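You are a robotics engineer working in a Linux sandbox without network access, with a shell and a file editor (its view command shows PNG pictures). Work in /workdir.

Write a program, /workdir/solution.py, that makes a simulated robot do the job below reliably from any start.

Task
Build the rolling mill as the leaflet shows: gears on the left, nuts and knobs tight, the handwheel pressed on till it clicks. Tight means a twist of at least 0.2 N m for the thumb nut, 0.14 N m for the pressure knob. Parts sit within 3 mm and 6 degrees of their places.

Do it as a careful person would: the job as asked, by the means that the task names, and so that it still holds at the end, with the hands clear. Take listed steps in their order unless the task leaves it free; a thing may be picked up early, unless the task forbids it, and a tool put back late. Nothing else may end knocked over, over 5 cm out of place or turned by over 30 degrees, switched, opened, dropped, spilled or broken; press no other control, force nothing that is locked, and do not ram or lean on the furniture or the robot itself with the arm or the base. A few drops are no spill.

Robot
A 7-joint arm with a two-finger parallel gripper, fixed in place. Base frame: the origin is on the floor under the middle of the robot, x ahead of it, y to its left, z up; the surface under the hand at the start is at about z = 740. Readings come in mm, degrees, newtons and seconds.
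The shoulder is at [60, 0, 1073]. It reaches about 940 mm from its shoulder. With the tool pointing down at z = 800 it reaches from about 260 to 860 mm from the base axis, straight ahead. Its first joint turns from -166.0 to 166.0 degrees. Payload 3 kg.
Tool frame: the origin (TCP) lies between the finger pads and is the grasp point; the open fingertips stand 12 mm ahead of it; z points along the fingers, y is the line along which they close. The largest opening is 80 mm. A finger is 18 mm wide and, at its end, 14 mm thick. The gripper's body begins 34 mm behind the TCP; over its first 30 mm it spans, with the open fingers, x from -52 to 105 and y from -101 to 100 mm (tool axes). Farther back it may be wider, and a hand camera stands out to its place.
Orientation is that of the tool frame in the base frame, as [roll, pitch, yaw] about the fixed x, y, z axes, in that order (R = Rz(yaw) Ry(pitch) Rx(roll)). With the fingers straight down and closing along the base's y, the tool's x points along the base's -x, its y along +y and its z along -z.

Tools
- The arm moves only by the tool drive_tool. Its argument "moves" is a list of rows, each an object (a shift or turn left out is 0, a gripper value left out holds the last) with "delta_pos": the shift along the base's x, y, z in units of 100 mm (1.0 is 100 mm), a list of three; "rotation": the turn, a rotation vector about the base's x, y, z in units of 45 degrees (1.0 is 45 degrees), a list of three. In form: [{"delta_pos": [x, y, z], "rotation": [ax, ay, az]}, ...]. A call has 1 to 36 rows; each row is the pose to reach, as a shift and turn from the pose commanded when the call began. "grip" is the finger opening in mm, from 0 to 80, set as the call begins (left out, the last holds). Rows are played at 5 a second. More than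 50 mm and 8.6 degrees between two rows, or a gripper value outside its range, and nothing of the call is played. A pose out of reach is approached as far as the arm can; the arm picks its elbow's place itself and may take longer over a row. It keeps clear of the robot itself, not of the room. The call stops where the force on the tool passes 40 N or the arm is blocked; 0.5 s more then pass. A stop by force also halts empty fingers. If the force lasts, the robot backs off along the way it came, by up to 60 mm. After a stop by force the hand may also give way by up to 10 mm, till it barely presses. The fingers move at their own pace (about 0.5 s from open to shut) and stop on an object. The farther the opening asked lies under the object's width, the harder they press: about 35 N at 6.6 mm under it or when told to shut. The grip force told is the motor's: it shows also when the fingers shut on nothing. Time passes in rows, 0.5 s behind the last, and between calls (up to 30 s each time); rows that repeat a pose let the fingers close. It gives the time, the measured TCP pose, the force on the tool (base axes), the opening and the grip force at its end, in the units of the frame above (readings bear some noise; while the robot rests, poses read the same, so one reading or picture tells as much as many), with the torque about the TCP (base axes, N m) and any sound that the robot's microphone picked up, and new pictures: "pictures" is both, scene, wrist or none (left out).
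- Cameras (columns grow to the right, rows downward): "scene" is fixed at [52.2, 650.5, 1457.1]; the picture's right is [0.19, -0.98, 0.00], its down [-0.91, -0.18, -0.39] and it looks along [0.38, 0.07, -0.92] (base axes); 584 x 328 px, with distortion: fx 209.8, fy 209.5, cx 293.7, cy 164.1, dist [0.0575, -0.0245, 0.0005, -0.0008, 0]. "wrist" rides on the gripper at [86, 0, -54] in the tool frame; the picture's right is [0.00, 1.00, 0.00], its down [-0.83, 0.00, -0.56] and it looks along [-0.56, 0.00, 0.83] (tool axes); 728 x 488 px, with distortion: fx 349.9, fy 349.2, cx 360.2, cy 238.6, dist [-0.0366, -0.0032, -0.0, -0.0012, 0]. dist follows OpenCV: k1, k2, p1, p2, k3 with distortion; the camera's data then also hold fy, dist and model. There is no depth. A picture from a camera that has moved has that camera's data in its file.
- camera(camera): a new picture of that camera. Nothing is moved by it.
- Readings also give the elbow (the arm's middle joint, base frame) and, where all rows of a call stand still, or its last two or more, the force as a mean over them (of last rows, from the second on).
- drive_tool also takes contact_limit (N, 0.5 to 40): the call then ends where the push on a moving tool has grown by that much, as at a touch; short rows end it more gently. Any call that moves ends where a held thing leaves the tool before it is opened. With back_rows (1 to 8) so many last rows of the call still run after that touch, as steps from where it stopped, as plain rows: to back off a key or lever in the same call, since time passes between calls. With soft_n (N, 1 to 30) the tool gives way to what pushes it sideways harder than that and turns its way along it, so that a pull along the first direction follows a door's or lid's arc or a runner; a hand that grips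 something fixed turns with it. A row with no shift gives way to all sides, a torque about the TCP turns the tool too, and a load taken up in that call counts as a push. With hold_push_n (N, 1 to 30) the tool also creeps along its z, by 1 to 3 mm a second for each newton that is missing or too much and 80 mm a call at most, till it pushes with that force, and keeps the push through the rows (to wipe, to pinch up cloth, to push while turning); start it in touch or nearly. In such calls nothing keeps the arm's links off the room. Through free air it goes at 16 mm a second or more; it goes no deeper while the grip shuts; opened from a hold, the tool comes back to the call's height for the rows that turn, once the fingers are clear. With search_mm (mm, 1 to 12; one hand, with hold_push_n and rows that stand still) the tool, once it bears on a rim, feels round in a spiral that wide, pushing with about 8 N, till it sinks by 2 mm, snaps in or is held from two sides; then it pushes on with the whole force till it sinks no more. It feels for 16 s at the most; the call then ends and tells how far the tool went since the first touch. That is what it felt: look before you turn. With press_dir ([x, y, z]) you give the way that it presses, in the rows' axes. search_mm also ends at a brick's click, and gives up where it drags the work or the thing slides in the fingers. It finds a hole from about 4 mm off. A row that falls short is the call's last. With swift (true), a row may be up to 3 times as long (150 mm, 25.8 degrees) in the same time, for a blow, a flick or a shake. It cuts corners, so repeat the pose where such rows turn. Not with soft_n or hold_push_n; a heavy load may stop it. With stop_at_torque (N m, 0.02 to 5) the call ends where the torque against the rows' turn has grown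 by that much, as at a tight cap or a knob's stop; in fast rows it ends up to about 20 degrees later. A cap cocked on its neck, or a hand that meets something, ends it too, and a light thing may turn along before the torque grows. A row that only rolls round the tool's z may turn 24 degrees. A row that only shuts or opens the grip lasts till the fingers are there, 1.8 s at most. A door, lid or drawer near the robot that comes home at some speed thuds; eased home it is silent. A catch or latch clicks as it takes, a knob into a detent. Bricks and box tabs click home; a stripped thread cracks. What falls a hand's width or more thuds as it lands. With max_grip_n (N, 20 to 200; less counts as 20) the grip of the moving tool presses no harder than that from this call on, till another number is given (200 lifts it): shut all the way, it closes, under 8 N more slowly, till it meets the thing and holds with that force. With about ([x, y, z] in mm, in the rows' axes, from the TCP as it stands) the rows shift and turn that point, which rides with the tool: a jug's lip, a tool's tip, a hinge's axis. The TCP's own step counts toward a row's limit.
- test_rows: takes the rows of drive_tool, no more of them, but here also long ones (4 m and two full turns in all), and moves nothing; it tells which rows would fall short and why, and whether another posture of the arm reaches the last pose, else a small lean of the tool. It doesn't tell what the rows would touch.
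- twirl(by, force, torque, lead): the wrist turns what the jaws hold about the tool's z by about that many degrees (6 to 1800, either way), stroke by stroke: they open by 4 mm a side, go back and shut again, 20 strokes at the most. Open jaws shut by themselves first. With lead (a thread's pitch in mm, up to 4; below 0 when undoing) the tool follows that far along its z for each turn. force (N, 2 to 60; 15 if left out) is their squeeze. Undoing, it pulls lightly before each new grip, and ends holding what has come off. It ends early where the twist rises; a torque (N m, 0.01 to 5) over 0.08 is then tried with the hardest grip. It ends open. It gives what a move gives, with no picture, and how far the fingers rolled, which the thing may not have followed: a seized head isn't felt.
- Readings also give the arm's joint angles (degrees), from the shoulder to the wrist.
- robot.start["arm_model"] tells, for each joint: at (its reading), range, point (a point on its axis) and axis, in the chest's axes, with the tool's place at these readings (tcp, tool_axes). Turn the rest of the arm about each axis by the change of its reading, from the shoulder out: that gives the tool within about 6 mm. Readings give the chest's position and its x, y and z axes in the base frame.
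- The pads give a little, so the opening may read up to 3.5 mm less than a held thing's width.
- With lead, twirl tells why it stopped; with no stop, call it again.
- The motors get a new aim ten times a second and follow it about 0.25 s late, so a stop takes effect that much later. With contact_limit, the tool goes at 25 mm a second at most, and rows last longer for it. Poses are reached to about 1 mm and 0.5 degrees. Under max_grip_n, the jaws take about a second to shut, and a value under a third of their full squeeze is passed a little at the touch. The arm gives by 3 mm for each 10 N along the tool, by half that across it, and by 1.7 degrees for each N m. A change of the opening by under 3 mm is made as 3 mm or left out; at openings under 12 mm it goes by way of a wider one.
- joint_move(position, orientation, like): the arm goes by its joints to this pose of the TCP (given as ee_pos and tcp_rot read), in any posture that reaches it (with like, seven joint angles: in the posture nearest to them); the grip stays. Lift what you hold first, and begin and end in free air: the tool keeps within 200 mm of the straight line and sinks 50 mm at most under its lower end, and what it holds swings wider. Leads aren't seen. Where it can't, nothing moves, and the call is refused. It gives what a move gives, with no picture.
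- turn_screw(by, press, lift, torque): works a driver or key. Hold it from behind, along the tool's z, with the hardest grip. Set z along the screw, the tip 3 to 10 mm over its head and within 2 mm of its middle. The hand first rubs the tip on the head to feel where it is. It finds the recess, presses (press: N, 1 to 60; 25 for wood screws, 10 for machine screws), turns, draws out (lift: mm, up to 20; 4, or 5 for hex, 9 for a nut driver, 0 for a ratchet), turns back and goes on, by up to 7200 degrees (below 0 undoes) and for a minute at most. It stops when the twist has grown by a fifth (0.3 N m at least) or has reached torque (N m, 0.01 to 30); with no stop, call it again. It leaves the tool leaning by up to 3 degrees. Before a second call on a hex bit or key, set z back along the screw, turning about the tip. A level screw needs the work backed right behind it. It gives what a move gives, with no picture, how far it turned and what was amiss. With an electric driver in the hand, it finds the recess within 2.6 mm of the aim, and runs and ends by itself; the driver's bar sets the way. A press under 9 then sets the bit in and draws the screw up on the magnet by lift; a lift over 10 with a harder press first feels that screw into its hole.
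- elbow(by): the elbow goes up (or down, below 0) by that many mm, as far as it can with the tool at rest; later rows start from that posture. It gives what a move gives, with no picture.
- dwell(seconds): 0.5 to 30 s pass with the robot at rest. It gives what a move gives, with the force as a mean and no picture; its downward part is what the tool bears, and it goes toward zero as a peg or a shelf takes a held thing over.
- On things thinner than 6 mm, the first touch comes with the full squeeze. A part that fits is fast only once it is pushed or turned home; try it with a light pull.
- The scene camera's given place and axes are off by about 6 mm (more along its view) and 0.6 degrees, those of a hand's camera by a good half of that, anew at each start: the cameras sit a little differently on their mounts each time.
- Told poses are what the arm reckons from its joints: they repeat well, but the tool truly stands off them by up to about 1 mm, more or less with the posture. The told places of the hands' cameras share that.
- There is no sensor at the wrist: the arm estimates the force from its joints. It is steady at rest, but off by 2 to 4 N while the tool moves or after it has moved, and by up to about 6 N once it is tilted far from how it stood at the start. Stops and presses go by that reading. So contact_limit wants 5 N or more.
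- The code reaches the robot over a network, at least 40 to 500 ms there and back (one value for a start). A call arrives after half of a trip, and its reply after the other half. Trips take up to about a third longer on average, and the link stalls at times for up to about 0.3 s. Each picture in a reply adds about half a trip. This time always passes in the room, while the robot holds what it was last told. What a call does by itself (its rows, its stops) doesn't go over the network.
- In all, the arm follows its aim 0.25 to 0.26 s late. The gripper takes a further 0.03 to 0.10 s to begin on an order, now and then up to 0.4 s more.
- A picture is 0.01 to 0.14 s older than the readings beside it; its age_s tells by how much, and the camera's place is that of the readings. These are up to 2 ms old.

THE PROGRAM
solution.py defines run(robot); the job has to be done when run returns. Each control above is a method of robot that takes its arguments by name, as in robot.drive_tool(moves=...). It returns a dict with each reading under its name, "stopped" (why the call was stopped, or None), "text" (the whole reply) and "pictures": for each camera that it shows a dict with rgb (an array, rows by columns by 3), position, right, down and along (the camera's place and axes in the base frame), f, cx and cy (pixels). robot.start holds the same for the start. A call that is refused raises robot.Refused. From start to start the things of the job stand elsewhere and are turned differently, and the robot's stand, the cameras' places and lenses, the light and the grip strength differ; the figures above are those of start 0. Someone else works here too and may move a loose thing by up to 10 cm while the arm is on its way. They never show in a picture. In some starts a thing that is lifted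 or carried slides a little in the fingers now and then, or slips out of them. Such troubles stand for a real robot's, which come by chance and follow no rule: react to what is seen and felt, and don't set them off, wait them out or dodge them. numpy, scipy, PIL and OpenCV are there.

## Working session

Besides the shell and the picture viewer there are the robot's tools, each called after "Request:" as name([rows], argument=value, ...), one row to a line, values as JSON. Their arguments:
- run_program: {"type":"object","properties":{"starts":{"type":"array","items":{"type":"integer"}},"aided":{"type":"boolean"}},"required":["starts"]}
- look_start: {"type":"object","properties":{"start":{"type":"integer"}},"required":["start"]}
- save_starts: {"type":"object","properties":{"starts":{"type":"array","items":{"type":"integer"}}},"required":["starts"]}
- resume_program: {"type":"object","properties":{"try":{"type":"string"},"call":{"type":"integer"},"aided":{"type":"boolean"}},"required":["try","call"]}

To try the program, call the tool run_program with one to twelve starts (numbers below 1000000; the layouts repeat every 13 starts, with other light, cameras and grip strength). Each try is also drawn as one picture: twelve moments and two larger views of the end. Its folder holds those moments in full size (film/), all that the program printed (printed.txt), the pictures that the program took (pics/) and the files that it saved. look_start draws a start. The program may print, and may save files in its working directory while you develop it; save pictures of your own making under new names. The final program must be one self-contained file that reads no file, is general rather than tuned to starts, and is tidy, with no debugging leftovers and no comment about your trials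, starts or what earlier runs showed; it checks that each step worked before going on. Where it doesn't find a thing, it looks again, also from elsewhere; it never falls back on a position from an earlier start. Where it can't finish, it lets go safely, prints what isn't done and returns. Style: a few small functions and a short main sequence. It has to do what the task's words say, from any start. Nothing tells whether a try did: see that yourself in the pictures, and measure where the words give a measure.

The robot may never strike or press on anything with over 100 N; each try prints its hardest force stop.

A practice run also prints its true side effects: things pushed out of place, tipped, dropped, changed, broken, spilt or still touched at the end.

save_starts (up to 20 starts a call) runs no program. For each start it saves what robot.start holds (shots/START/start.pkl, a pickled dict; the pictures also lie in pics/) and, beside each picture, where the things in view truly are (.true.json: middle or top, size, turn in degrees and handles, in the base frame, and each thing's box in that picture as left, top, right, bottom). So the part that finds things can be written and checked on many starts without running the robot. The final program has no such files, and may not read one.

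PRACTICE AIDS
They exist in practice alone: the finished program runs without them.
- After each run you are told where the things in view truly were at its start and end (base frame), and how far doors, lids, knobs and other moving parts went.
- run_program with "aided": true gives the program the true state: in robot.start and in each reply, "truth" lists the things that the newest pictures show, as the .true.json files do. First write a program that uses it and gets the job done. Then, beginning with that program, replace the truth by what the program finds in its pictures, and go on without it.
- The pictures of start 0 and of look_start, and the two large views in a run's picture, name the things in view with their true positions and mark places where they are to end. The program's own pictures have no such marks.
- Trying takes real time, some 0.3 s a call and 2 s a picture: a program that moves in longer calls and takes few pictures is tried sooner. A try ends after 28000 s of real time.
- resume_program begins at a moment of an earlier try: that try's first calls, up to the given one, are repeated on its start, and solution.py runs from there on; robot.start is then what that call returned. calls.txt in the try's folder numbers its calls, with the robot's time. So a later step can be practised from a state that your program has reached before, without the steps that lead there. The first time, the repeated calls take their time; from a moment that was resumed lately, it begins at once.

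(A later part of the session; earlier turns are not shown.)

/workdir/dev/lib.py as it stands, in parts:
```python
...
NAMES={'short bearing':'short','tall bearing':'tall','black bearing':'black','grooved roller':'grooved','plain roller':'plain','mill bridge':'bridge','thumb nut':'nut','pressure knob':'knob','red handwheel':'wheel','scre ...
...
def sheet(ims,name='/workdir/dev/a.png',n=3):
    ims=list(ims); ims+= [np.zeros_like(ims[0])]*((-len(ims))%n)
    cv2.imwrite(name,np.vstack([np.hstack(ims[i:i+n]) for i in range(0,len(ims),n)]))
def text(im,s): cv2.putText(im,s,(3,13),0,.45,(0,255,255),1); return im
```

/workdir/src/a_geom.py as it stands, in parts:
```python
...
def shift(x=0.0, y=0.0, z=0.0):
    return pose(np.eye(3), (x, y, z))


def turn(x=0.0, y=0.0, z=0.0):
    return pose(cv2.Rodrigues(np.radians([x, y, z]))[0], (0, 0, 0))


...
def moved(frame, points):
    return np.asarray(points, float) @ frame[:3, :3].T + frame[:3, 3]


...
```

View /workdir/start0/pics/000_scene.png

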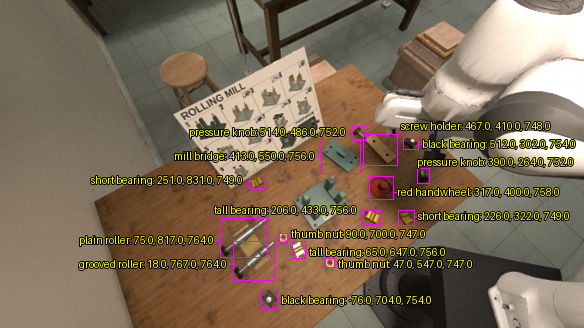

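View /workdir/start0/pics/000_wrist.png

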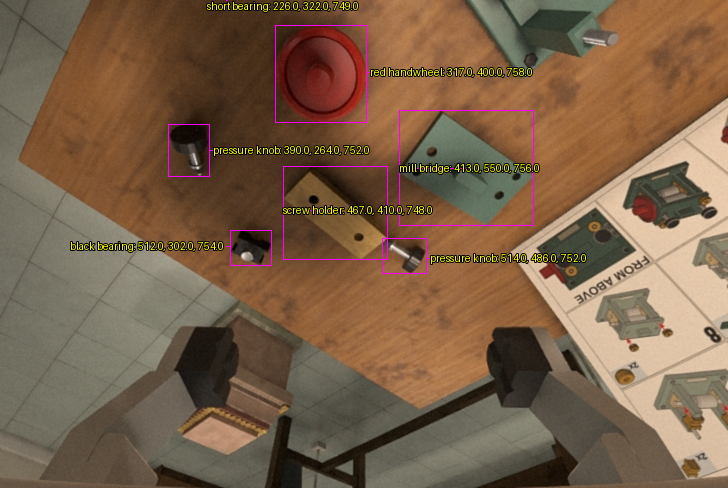

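```bash
cd /workdir; cat dev/exp_head.py dev/c1.py dev/t2.py dev/truth.py; python3 - <<'E'
import pickle,glob
f=sorted(glob.glob('runs/024*/fan.pkl'))[0]
d=pickle.load(open(f,'rb'))
print(d[1][0].keys())
for t in d[1][1]: print(t)
s=pickle.load(open('shots/0/start.pkl','rb'))
print(s.keys()); print(s['arm_model'])
E
```

```text
import pickle,re
np.set_printoptions(precision=2,suppress=True,linewidth=170)
I6=np.eye(6); FLAT=I6[[0,1,5]]
def say(a,tag,M=None):
    T=a.tool if M is None else inv(M)@a.tool
    extra=[l for l in a.reply['text'].split('\n') if not re.match(r'(time_s|ee_pos|tcp_rot|contact_force|torque|finger_|joint|elbow|chest|mean force|pictures|stops so)',l)]
    print(tag,T[:3,3].round(1),'F',a.force,'gap',a.gap,*extra)
CAM=np.array([86.,0,-54]); ALONG=np.array([-0.562,0,0.827])
def eye(target,az,tilt,dist):
    R=turn(z=az)@turn(y=-tilt)@DOWN
    return shift(*target)@R@shift(*(-ALONG*dist-CAM))
class X(Arm):
    def __init__(s,robot,M):
        super().__init__(robot); s.M=M
    def above(a,G,z):
        H=G.copy();H[2,3]=max(z,G[2,3]);d=H[:2,3]-(60,0);H[:2,3]+=unit(d)*max(0,350-norm(d));return H
    def up(a,z=960): a.line(a.above(a.tool,z))
    def goto(a,G,*on,h=960):
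        a.up(h); a.swing(a.above(G,h),*on); a.settle(G)
    def s(a,t): say(a,t,a.M)
    def pick(a,P,rel,gap,sym=True):
        G=P@rel
        if sym and G[0,0]>0.3 : G=P@turn(z=180)@rel
        for i in range(2):
            a.goto(shift(z=45)@G); a.grip(gap); a.settle(G,15); a.grip(0); a.s('grip'); a.line(shift(z=40)@a.tool,step=10); a.s('lift'); a.up(); a.s('up')
            if a.gap>3: break
    def press(a,G,tag,lim=32,n=5,step=6):
        for i in range(n):
            z=a.tool[2,3]; a.line(G if i==0 else shift(z=G[2,3]-z)@a.tool,step=step); a.s(tag)
            if a.reply['stopped'] or a.force[2]>lim or a.tool[2,3]<G[2,3]+.4 : break
    def seat(a,side,top,th=45):
        R=turn(z=90-90*side)@turn(y=th)@DOWN
        u=max(SIDE,58.5+28*np.cos(np.radians(th))-46*np.sin(np.radians(th)))
        G=a.M@shift(side*u,-27,top)@R@shift(9,0,-12)
        a.goto(shift(z=95)@G,G); a.grip(40); a.settle(shift(z=26)@G); print(a.reply['joint angles'],'goal',(inv(a.M)@G)[:3,3]); a.look()
        a.press(shift(z=-2)@G,'seat',n=3,lim=26); a.up()
M12=shift(529.75,164.4,740)@turn(z=-90.05)
def where(a,name,near):
    r=a.robot.camera(camera='wrist'); tr=r.get('truth') or []
    ts=[t for t in tr if t['name']==name]
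    if not ts: print('not seen',name,[t['name'] for t in tr]); return None
    t=min(ts,key=lambda t:norm(np.array(t['centre'][:2])-near[:2])); print("   ",t["centre"],t["yaw"],t["tilt"]); return t
def tpick(a,name,xy,rel,gap,yaw=-90,z=740,h=900):
    for i in range(3):
        G=shift(*xy,z)@turn(z=yaw)@rel
        a.goto(shift(z=45)@G,h=h); t=where(a,name,np.array(xy))
        if t is None: continue
        if norm(np.array(t['centre'][:2])-xy)>3: xy=t['centre'][:2]; continue
        a.grip(gap); a.settle(G,15); a.grip(0); a.s('grip'); a.line(shift(z=50)@a.tool,step=10); a.s('lift')
        if a.gap>3: return
def roll(a,deg,step=24,wait=0,tail=2,**o):
    n=int(np.ceil(abs(deg)/step)); ax=a.tool[:3,2]
    rows=[{}]*wait+[{'rotation':(ax*deg*(i+1)/n/45).tolist()} for i in range(n)]
    a.note(a.robot.drive_tool(moves=rows+rows[-1:]*tail,**o))
def tr(a,name,zmin=0):
    return [(x['centre'],x['yaw'],x['tilt']) for x in a.robot.camera(camera='wrist')['truth'] if x['name']==name and x['centre'][2]>zmin]
exec(open('dev/lib.py').read())
I6=np.eye(6)
def labels(v,sh,T):
    im=np.full(v.rgb.shape[:2],255,np.uint8)
    for b in sorted(sh.blocks,key=lambda b:-norm(moved(T,b.corners.mean(0))-v.frame[:3,3])):
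        cv2.fillConvexPoly(im,cv2.convexHull(np.round(v.pixels(moved(T,b.corners))*8).astype(np.int32)),b.paint,shift=3)
    return im
X=[];Y=[]
for f in sorted(glob.glob('runs/024*/fan.pkl')):
    data=pickle.load(open(f,'rb'))
    for p,tr in data:
        v=View(p); rgb=cv2.GaussianBlur(v.rgb,(0,0),.8)+3; L=np.log(rgb); F=np.dstack([L[...,0]-L[...,1],L[...,1]-L[...,2],L[...,1]])
        w=(F[...,0]>.2)&(F[...,0]<.65)&(F[...,1]>.15)&(F[...,1]<.7)
        if w.mean()<.25: continue
        ref=np.median(F[w],0); print(f[9:16],ref,end=' ')
        F=F-ref
        for t in tr:
            k=NAMES[t['name']]
            if k not in SHAPES or k=='knob': continue
            c=t['centre']; T=shift(c[0],c[1],740)@turn(z=t['yaw'])
            if k in('grooved','plain'):
                best=None
                for s in (90,-90):
                    T=shift(c[0],c[1],763.7)@turn(z=t['yaw']+s)@shift(6 if k=='grooved' else -6); r=fit([v],SHAPES[k],T,I6[[0,1,5]])
                    if best is None or r[1]>best[1]: best=r
                T,q=best
            else: T,q=fit([v],SHAPES[k],T,I6[[0,1,5]])
            uv=v.pixels(T[:3,3])
            if q<.4 or uv[1]>310 or min(uv)<40 or uv[0]>690: continue
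            lab=labels(v,SHAPES[k],T)
            for m in range(1,7):
                e=cv2.erode((lab==m).astype(np.uint8),np.ones((3,3)))>0
                X.append(F[e]); Y.append(np.full(e.sum(),m))
            ring=(cv2.dilate((lab<255).astype(np.uint8),np.ones((31,31)))>0)&~(cv2.dilate((lab<255).astype(np.uint8),np.ones((7,7)))>0)
            if k not in('grooved','plain','holder'): X.append(F[ring][::3]); Y.append(np.zeros(len(X[-1]),int))
    print()
X=np.vstack(X);Y=np.concatenate(Y); pickle.dump((X,Y),open('dev/col.pkl','wb'))
cols=[(60,100,160),(0,220,255),(255,0,255),(255,255,255),(0,0,255),(0,255,0),(255,200,0)]
ims=[]
for (a,b,ra,rb) in ((0,1,(-.9,1.3),(-.7,1.3)),(0,2,(-.9,1.3),(-2.2,1.2)),(1,2,(-.7,1.3),(-2.2,1.2))):
    im=np.zeros((640,640,3),np.uint8); rng=np.random.default_rng(0)
    idx=np.concatenate([rng.choice(np.flatnonzero(Y==m),6000) for m in range(7)]); rng.shuffle(idx)
    x=((X[idx,a]-ra[0])/(ra[1]-ra[0])*639).clip(0,639).astype(int); y=(639-(X[idx,b]-rb[0])/(rb[1]-rb[0])*639).clip(0,639).astype(int)
    im[y,x]=np.array(cols)[Y[idx]]; ims.append(text(im,f'{a},{b} {ra} {rb}'))
sheet(ims)
exec(open('dev/lib.py').read())
def fing(gap,side):
    g=gap/2
    def ring(x,y0,y1,z): return [(-x,side*y0,z),(x,side*y0,z),(x,side*y1,z),(-x,side*y1,z)]
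    return [Block(ring(9,g,g+14,12),ring(9,g,g+15,-8),0),Block(ring(9,g+2,g+15,-8),ring(11,g+10,g+28,-34),0)]
ims=[]
for f,gap in (('runs/024_start13/pics',80),('runs/023_start12/pics/403',48),('runs/012_start12/pics/320',0)):
    g=sorted(glob.glob(f+('/*' if f.endswith('pics') else '')+'_wrist.json'))[-1]; import json
    p=json.load(open(g)); p['rgb']=cv2.imread(g[:-5]+'.png')[...,::-1]
    v=View(p); 
    T=v.told@inv(pose(np.array([[0,1,0],[-.827,0,-.562],[-.562,0,.827]]).T,(86,0,-54)))
    im=(255*(v.rgb[...,::-1]/255)**.75).astype(np.uint8).copy()
    S=Shape(fing(gap,1)+fing(gap,-1),step=1); i=S.seen_from(np.array([86,0,-54.]))
    for q in v.pixels(moved(T,S.points[i])): cv2.circle(im,tuple(q.round().astype(int)),1,(255,255,0),-1)
    ims.append(cv2.resize(im[290:],None,fx=2,fy=2))
sheet(ims,n=1)
import json,numpy as np
for i in range(13):
    d={}
    for c in ('scene','wrist'):
        for t in json.load(open(f'shots/{i}/pics/000_{c}.true.json'))['things']:
            d[(t['name'],tuple(t['centre']))]=t
    print(i,' | '.join(f"{''.join(w[:2] for w in k[0].split())} {int(t['centre'][0])},{int(t['centre'][1])},{int(t['centre'][2])} y{int(t['yaw'])}"+(f" t{t['tilt']}" if t['tilt'] else '') for k,t in sorted(d.items())))
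    ks=set()
    for t in d.values(): ks|=set(t.keys())
print(ks)
dict_keys(['position', 'right', 'down', 'along', 'f', 'cx', 'cy', 'fy', 'dist', 'model', 'age_s', 'rgb'])
{'name': 'short bearing', 'centre': [251.0, 831.0, 749.0], 'size': [25.0, 40.0, 18.0], 'yaw': -142.0, 'tilt': 0, 'foot_top_z': [740.0, 758.0]}
{'name': 'tall bearing', 'centre': [65.0, 647.0, 756.0], 'size': [25.0, 40.0, 33.0], 'yaw': -52.0, 'tilt': 0, 'foot_top_z': [740.0, 773.0]}
{'name': 'black bearing', 'centre': [-76.0, 704.0, 754.0], 'size': [25.0, 40.0, 28.0], 'yaw': 150.0, 'tilt': 0, 'foot_top_z': [740.0, 768.0]}
{'name': 'short bearing', 'centre': [226.0, 322.0, 749.0], 'size': [25.0, 40.0, 18.0], 'yaw': -58.0, 'tilt': 0, 'foot_top_z': [740.0, 758.0]}
{'name': 'tall bearing', 'centre': [206.0, 433.0, 756.0], 'size': [25.0, 40.0, 33.0], 'yaw': -19.0, 'tilt': 0, 'foot_top_z': [740.0, 773.0]}
{'name': 'black bearing', 'centre': [512.0, 302.0, 754.0], 'size': [25.0, 40.0, 28.0], 'yaw': 148.0, 'tilt': 0, 'foot_top_z': [740.0, 768.0]}
{'name': 'grooved roller', 'centre': [18.0, 767.0, 764.0], 'size': [32.0, 32.0, 133.0], 'yaw': 46.0, 'tilt': 90, 'foot_top_z': [747.0, 780.0]}
{'name': 'plain roller', 'centre': [75.0, 817.0, 764.0], 'size': [32.0, 32.0, 156.0], 'yaw': -130.0, 'tilt': 90, 'foot_top_z': [747.0, 780.0]}
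{'name': 'mill bridge', 'centre': [413.0, 550.0, 756.0], 'size': [124.0, 73.0, 32.0], 'yaw': -122.0, 'tilt': 0, 'foot_top_z': [740.0, 772.0]}
{'name': 'thumb nut', 'centre': [90.0, 700.0, 747.0], 'size': [26.0, 26.0, 15.0], 'yaw': 140.0, 'tilt': 0, 'foot_top_z': [740.0, 755.0]}
{'name': 'pressure knob', 'centre': [390.0, 264.0, 752.0], 'size': [34.0, 34.0, 51.0], 'yaw': -55.0, 'tilt': 72, 'foot_top_z': [724.0, 780.0]}
{'name': 'thumb nut', 'centre': [47.0, 547.0, 747.0], 'size': [26.0, 26.0, 15.0], 'yaw': -38.0, 'tilt': 0, 'foot_top_z': [740.0, 755.0]}
{'name': 'pressure knob', 'centre': [514.0, 486.0, 752.0], 'size': [34.0, 34.0, 51.0], 'yaw': -130.0, 'tilt': 72, 'foot_top_z': [727.0, 777.0]}
{'name': 'red handwheel', 'centre': [317.0, 400.0, 758.0], 'size': [84.0, 82.0, 36.0], 'yaw': -61.0, 'tilt': 0, 'foot_top_z': [740.0, 776.0]}
{'name': 'screw holder', 'centre': [467.0, 410.0, 748.0], 'size': [45.0, 120.0, 16.0], 'yaw': -45.0, 'tilt': 0, 'foot_top_z': [740.0, 756.0]}
dict_keys(['stopped', 'text', 'time_s', 'ee_pos', 'tcp_rot', 'contact_force', 'torque', 'finger_gap', 'finger_force', 'joint angles', 'elbow', 'chest position', 'chest axes', 'pictures', 'arm_model'])
{'at': [56.43, -1.82, 0.11, 125.92, 0.0, 55.96, 56.56], 'range': [[-164.0, 164.0], [-99.0, 99.0], [-164.0, 164.0], [6.0, 174.0], [-164.0, 164.0], [-33.0, 179.0], [-209.0, 119.0]], 'point': [[60.0, 0.0, 0.0], [60.0, 0.0, 0.0], [54.5, -8.3, 315.8], [99.9, 60.4, 318.5], [300.7, 364.3, 171.5], [300.7, 364.3, 171.5], [349.2, 437.6, 64.4]], 'axis': [[0.0, 0.0, 1.0], [-0.8333, 0.5529, 0.0], [-0.0175, -0.0264, 0.9995], [-0.8343, 0.5513, -0.0001], [0.4565, 0.6909, -0.5606], [-0.8343, 0.5513, -0.0001], [-0.0005, -0.001, -1.0]], 'slides': [False, False, False, False, False, False, False], 'tcp': [349.1, 437.5, -35.6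], 'tool_axes': [[-1.0, 0.0002, 0.0005], [0.0002, 1.0, -0.001], [-0.0005, -0.001, -1.0]]}
```

```bash
cd /workdir; cat dev/e4.py dev/e6.py; ls runs; ls runs/024_start13; ls shots/0 shots/0/pics
```

```text
def run(robot):
    a=X(robot,M12); M=a.M; K=SHAPES['knob']
    rel=inv(a.tool)@shift(538.1,-218.2,759.4)@turn(z=37)@turn(y=72); 
    rel=np.array([[-.742,0,-.67,-3.0],[0,1,0,0],[.67,0,-.742,-5.],[0,0,0,1]]); rel[:3,:3]=Rotation.from_matrix(rel[:3,:3]).as_matrix()
    a.s('start')
    H=shift(570+35,-140,815)@turn(z=180)@inv(rel); print(H,moved(H,(92,0,-64)),a.joints.posture(H,shift(z=-20)@H))
    a.goto(H,H,h=880); a.s('over'); a.look()
    a.line(shift(z=-25)@H,step=2,contact_limit=6); a.s('touch'); print((a.tool@rel)[:3,3],tr(a,'pressure knob'))
    a.grip(48); a.line(a.tool@shift(z=-40),step=10); print(tr(a,'pressure knob'))
    rel=shift(z=-3)@turn(z=180)@DOWN
    G=shift(605,-140,795.5)@turn(z=-90)@rel
    a.goto(shift(z=40)@G,h=880); a.look(); a.settle(G,10); a.grip(0); a.s('grip'); a.line(shift(z=40)@a.tool,step=10); v=a.look()
    P,q=fit([v],K,a.tool@inv(rel),I6[[0,1,3,4]]); print(inv(a.tool)@P,q)
    G=M@shift(SIDE,0,175)@rel; a.up(930); a.swing(shift(z=10)@G); roll(a,-170-a.reply['joint angles'][6]); G=pose((turn(z=heading(-a.tool[:3,0]))@DOWN)[:3,:3],G[:3,3]); a.settle(G); a.look()
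    a.line(shift(z=-20)@G,step=2,contact_limit=6); a.s('touch'); tot=0
    for i in range(14):
        if i: roll(a,-170-a.reply['joint angles'][6]); a.line(shift(z=-.9)@a.tool); a.grip(0)
        q=a.reply['joint angles'][6]
        roll(a,260,step=16,stop_at_torque=.3); tot+=a.reply['joint angles'][6]-q; s=a.reply['stopped']; a.s(f'turn {tot:.0f}'); a.grip(42); k=tr(a,'pressure knob',800); print(k)
        if s: break
        if not k[0][2]<10: return
    for T in (.3,.35,.4,.5):
        roll(a,-150-a.reply['joint angles'][6]); a.grip(0); q=a.reply['joint angles'][6]
        roll(a,45,step=3,stop_at_torque=T); print(T,round(a.reply['joint angles'][6]-q),a.reply['stopped'],a.reply.get('heard')); a.grip(42); print(tr(a,'pressure knob',800))
    a.up()
    rel=shift(z=27)@turn(z=180)@DOWN
    tpick(a,'red handwheel',(453,-39),rel,45,h=960); v=a.look(); W=SHAPES['wheel']
    P,q=fit([v],W,a.tool@inv(rel),I6[:3]); print((inv(a.tool)@P)[:3,3],q)
    H=M@shift(100,0,77)@turn(y=90)@turn(z=180)@rel
    print(H[:3,0], a.joints.posture(H,H@shift(z=35)))
    a.up(); a.swing(shift(z=120)@H@shift(z=-20),H,H@shift(z=35)); a.settle(H,15); a.s('before'); print(a.reply['joint angles']); a.look()
    if a.reply['stopped']: return
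    a.line(H@shift(z=30),step=2,contact_limit=7); a.s('touch'); print(tr(a,'red handwheel'))
    for i in range(12):
        a.line(a.tool@shift(z=2),step=2); a.s('push')
        if abs(a.force).max()>30 or a.reply['stopped'] or 'click' in a.reply['text']: break
    print(tr(a,'red handwheel'),tr(a,'plain roller'))
    a.grip(45); a.line(a.tool@shift(z=-40),step=10); a.look(); a.up(); a.look()
def run(robot):
    a=X(robot,M12); out=[]
    a.line(a.above(a.tool,1130))
    for b in (90,55,20,-15):
        t=moved(shift(60,0,740)@turn(z=b),(520,0,0))
        a.swing(eye(t,b+180,-34,480)); r=robot.camera(camera='wrist'); out.append((r['pictures']['wrist'],r['truth']))
    pickle.dump(out,open('fan.pkl','wb'))
002_start1
003_start12
004_start12
005_start12
006_start12
007_start12
008_start12
009_start12
010_start12
011_start12
012_start12
013_start12
014_start12
015_start12
016_start12
017_start12
018_start12
019_start12
020_start12
021_start12
022_start12
023_start12
024_start13
024_start14
024_start15
024_start16
024_start17
024_start18
024_start19
024_start20
024_start21
024_start22
024_start23
024_start24
calls.txt
fan.pkl
film
film.png
pics
printed.txt
solution.py
shots/0:
pics
start.pkl

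shots/0/pics:
000_scene.json
000_scene.png
000_scene.true.json
000_wrist.json
000_wrist.png
000_wrist.true.json
```

```bash
cd /workdir; cat > dev/lay.py <<'E'
exec(open('dev/lib.py').read())
import json
# plan view of each layout from truth
ims=[]
for f in sorted(glob.glob('runs/024*/fan.pkl')):
    data=pickle.load(open(f,'rb')); d={}
    for p,tr in data:
        for t in tr: d[(t['name'],tuple(t['centre']))]=t
    im=np.zeros((470,470,3),np.uint8); k=.33
    P=lambda x,y:(int(330-y*k),int(330-x*k))
    cv2.circle(im,P(60,0),int(310*k),(80,80,80)); cv2.circle(im,P(60,0),int(800*k),(80,80,80))
    for t in d.values():
        c=t['centre']; s=t['size']; n=NAMES.get(t['name'],t['name'])
        if n in('grooved','plain'): s=[s[0],s[2]]
        T=shift(c[0],c[1],0)@turn(z=t['yaw']); q=moved(T,[(a*s[0]/2,b*s[1]/2,0) for a,b in((-1,-1),(1,-1),(1,1),(-1,1))])
        cv2.polylines(im,[np.array([P(*x[:2]) for x in q])],True,(255,255,255)); cv2.putText(im,n[:2],P(c[0],c[1]),0,.35,(0,255,255))
    ims.append(text(im,f[9:16]))
    print(f[9:16],sorted(set(t['name'] for t in d.values())-set(NAMES)),len(d))
sheet(ims,n=4)
E
python3 dev/lay.py; grep -n "" runs/024_start13/printed.txt | tail -30 | cut -c1-400
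```

```text
start13 [] 15
start14 [] 14
start15 [] 15
start16 [] 14
start17 [] 15
start18 [] 15
start19 [] 15
start20 [] 15
start21 [] 15
start22 [] 15
start23 [] 16
start24 [] 15
```

View /workdir/dev/a.png

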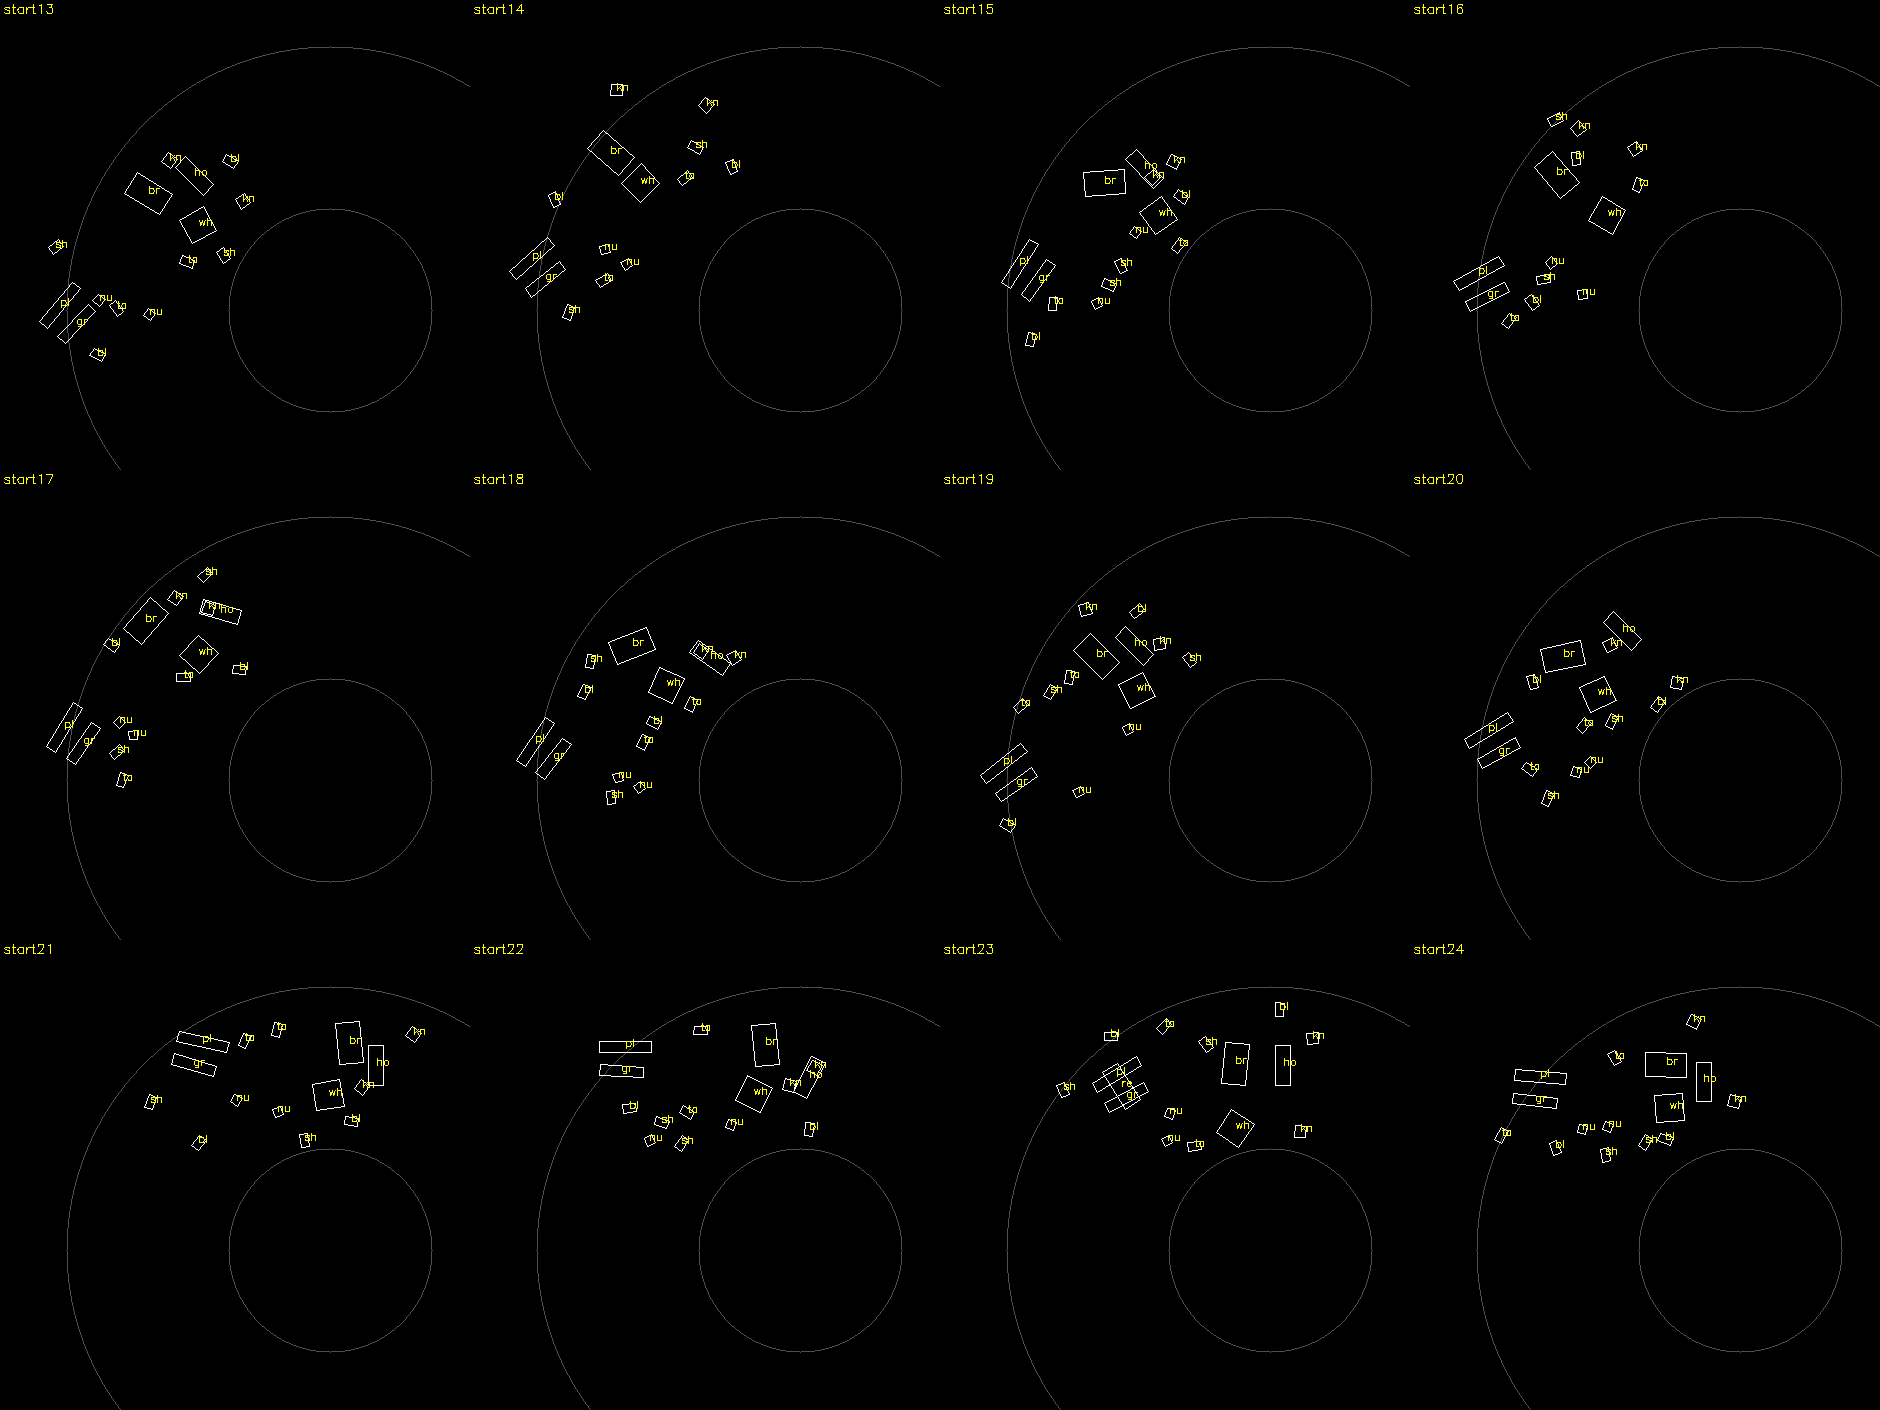

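```bash
cd /workdir; cat > dev/t1.py <<'E'
exec(open('dev/lib.py').read())
ims=[]
for s in (14,16):
    data=pickle.load(open(f'runs/024_start{s}/fan.pkl','rb'))
    for j in (1,2): ims.append(np.ascontiguousarray(data[j][0]['rgb'][...,::-1]))
sheet(ims,n=2)
E
python3 dev/t1.py; python3 dev/truth.py | sed -n '2p;4p'
```

```text
1 blbe 396,743,754 y-68 | blbe 493,207,754 y112 | grro 154,771,764 y39 t90 | mibr 536,573,756 y48 | plro 217,812,764 y-138 t90 | prkn 681,284,752 y-40 t72 | prkn 727,554,752 y-3 t72 | reha 445,483,758 y-46 | shbe 53,701,749 y70 | shbe 554,315,749 y151 | tabe 150,595,756 y-148 | tabe 460,349,756 y38 | thnu 199,524,747 y-148 | thnu 245,591,747 y14
3 blbe 82,630,754 y126 | blbe 521,497,754 y97 | grro 101,765,764 y26 t90 | mibr 469,556,756 y41 | plro 171,791,764 y-151 t90 | prkn 548,318,752 y-54 t72 | prkn 610,490,770 y-49 | reha 347,402,758 y-30 | shbe 153,597,749 y-169 | shbe 638,559,749 y-154 | tabe 27,700,756 y53 | tabe 439,308,756 y69 | thnu 107,477,747 y-84 | thnu 203,572,747 y-138
```

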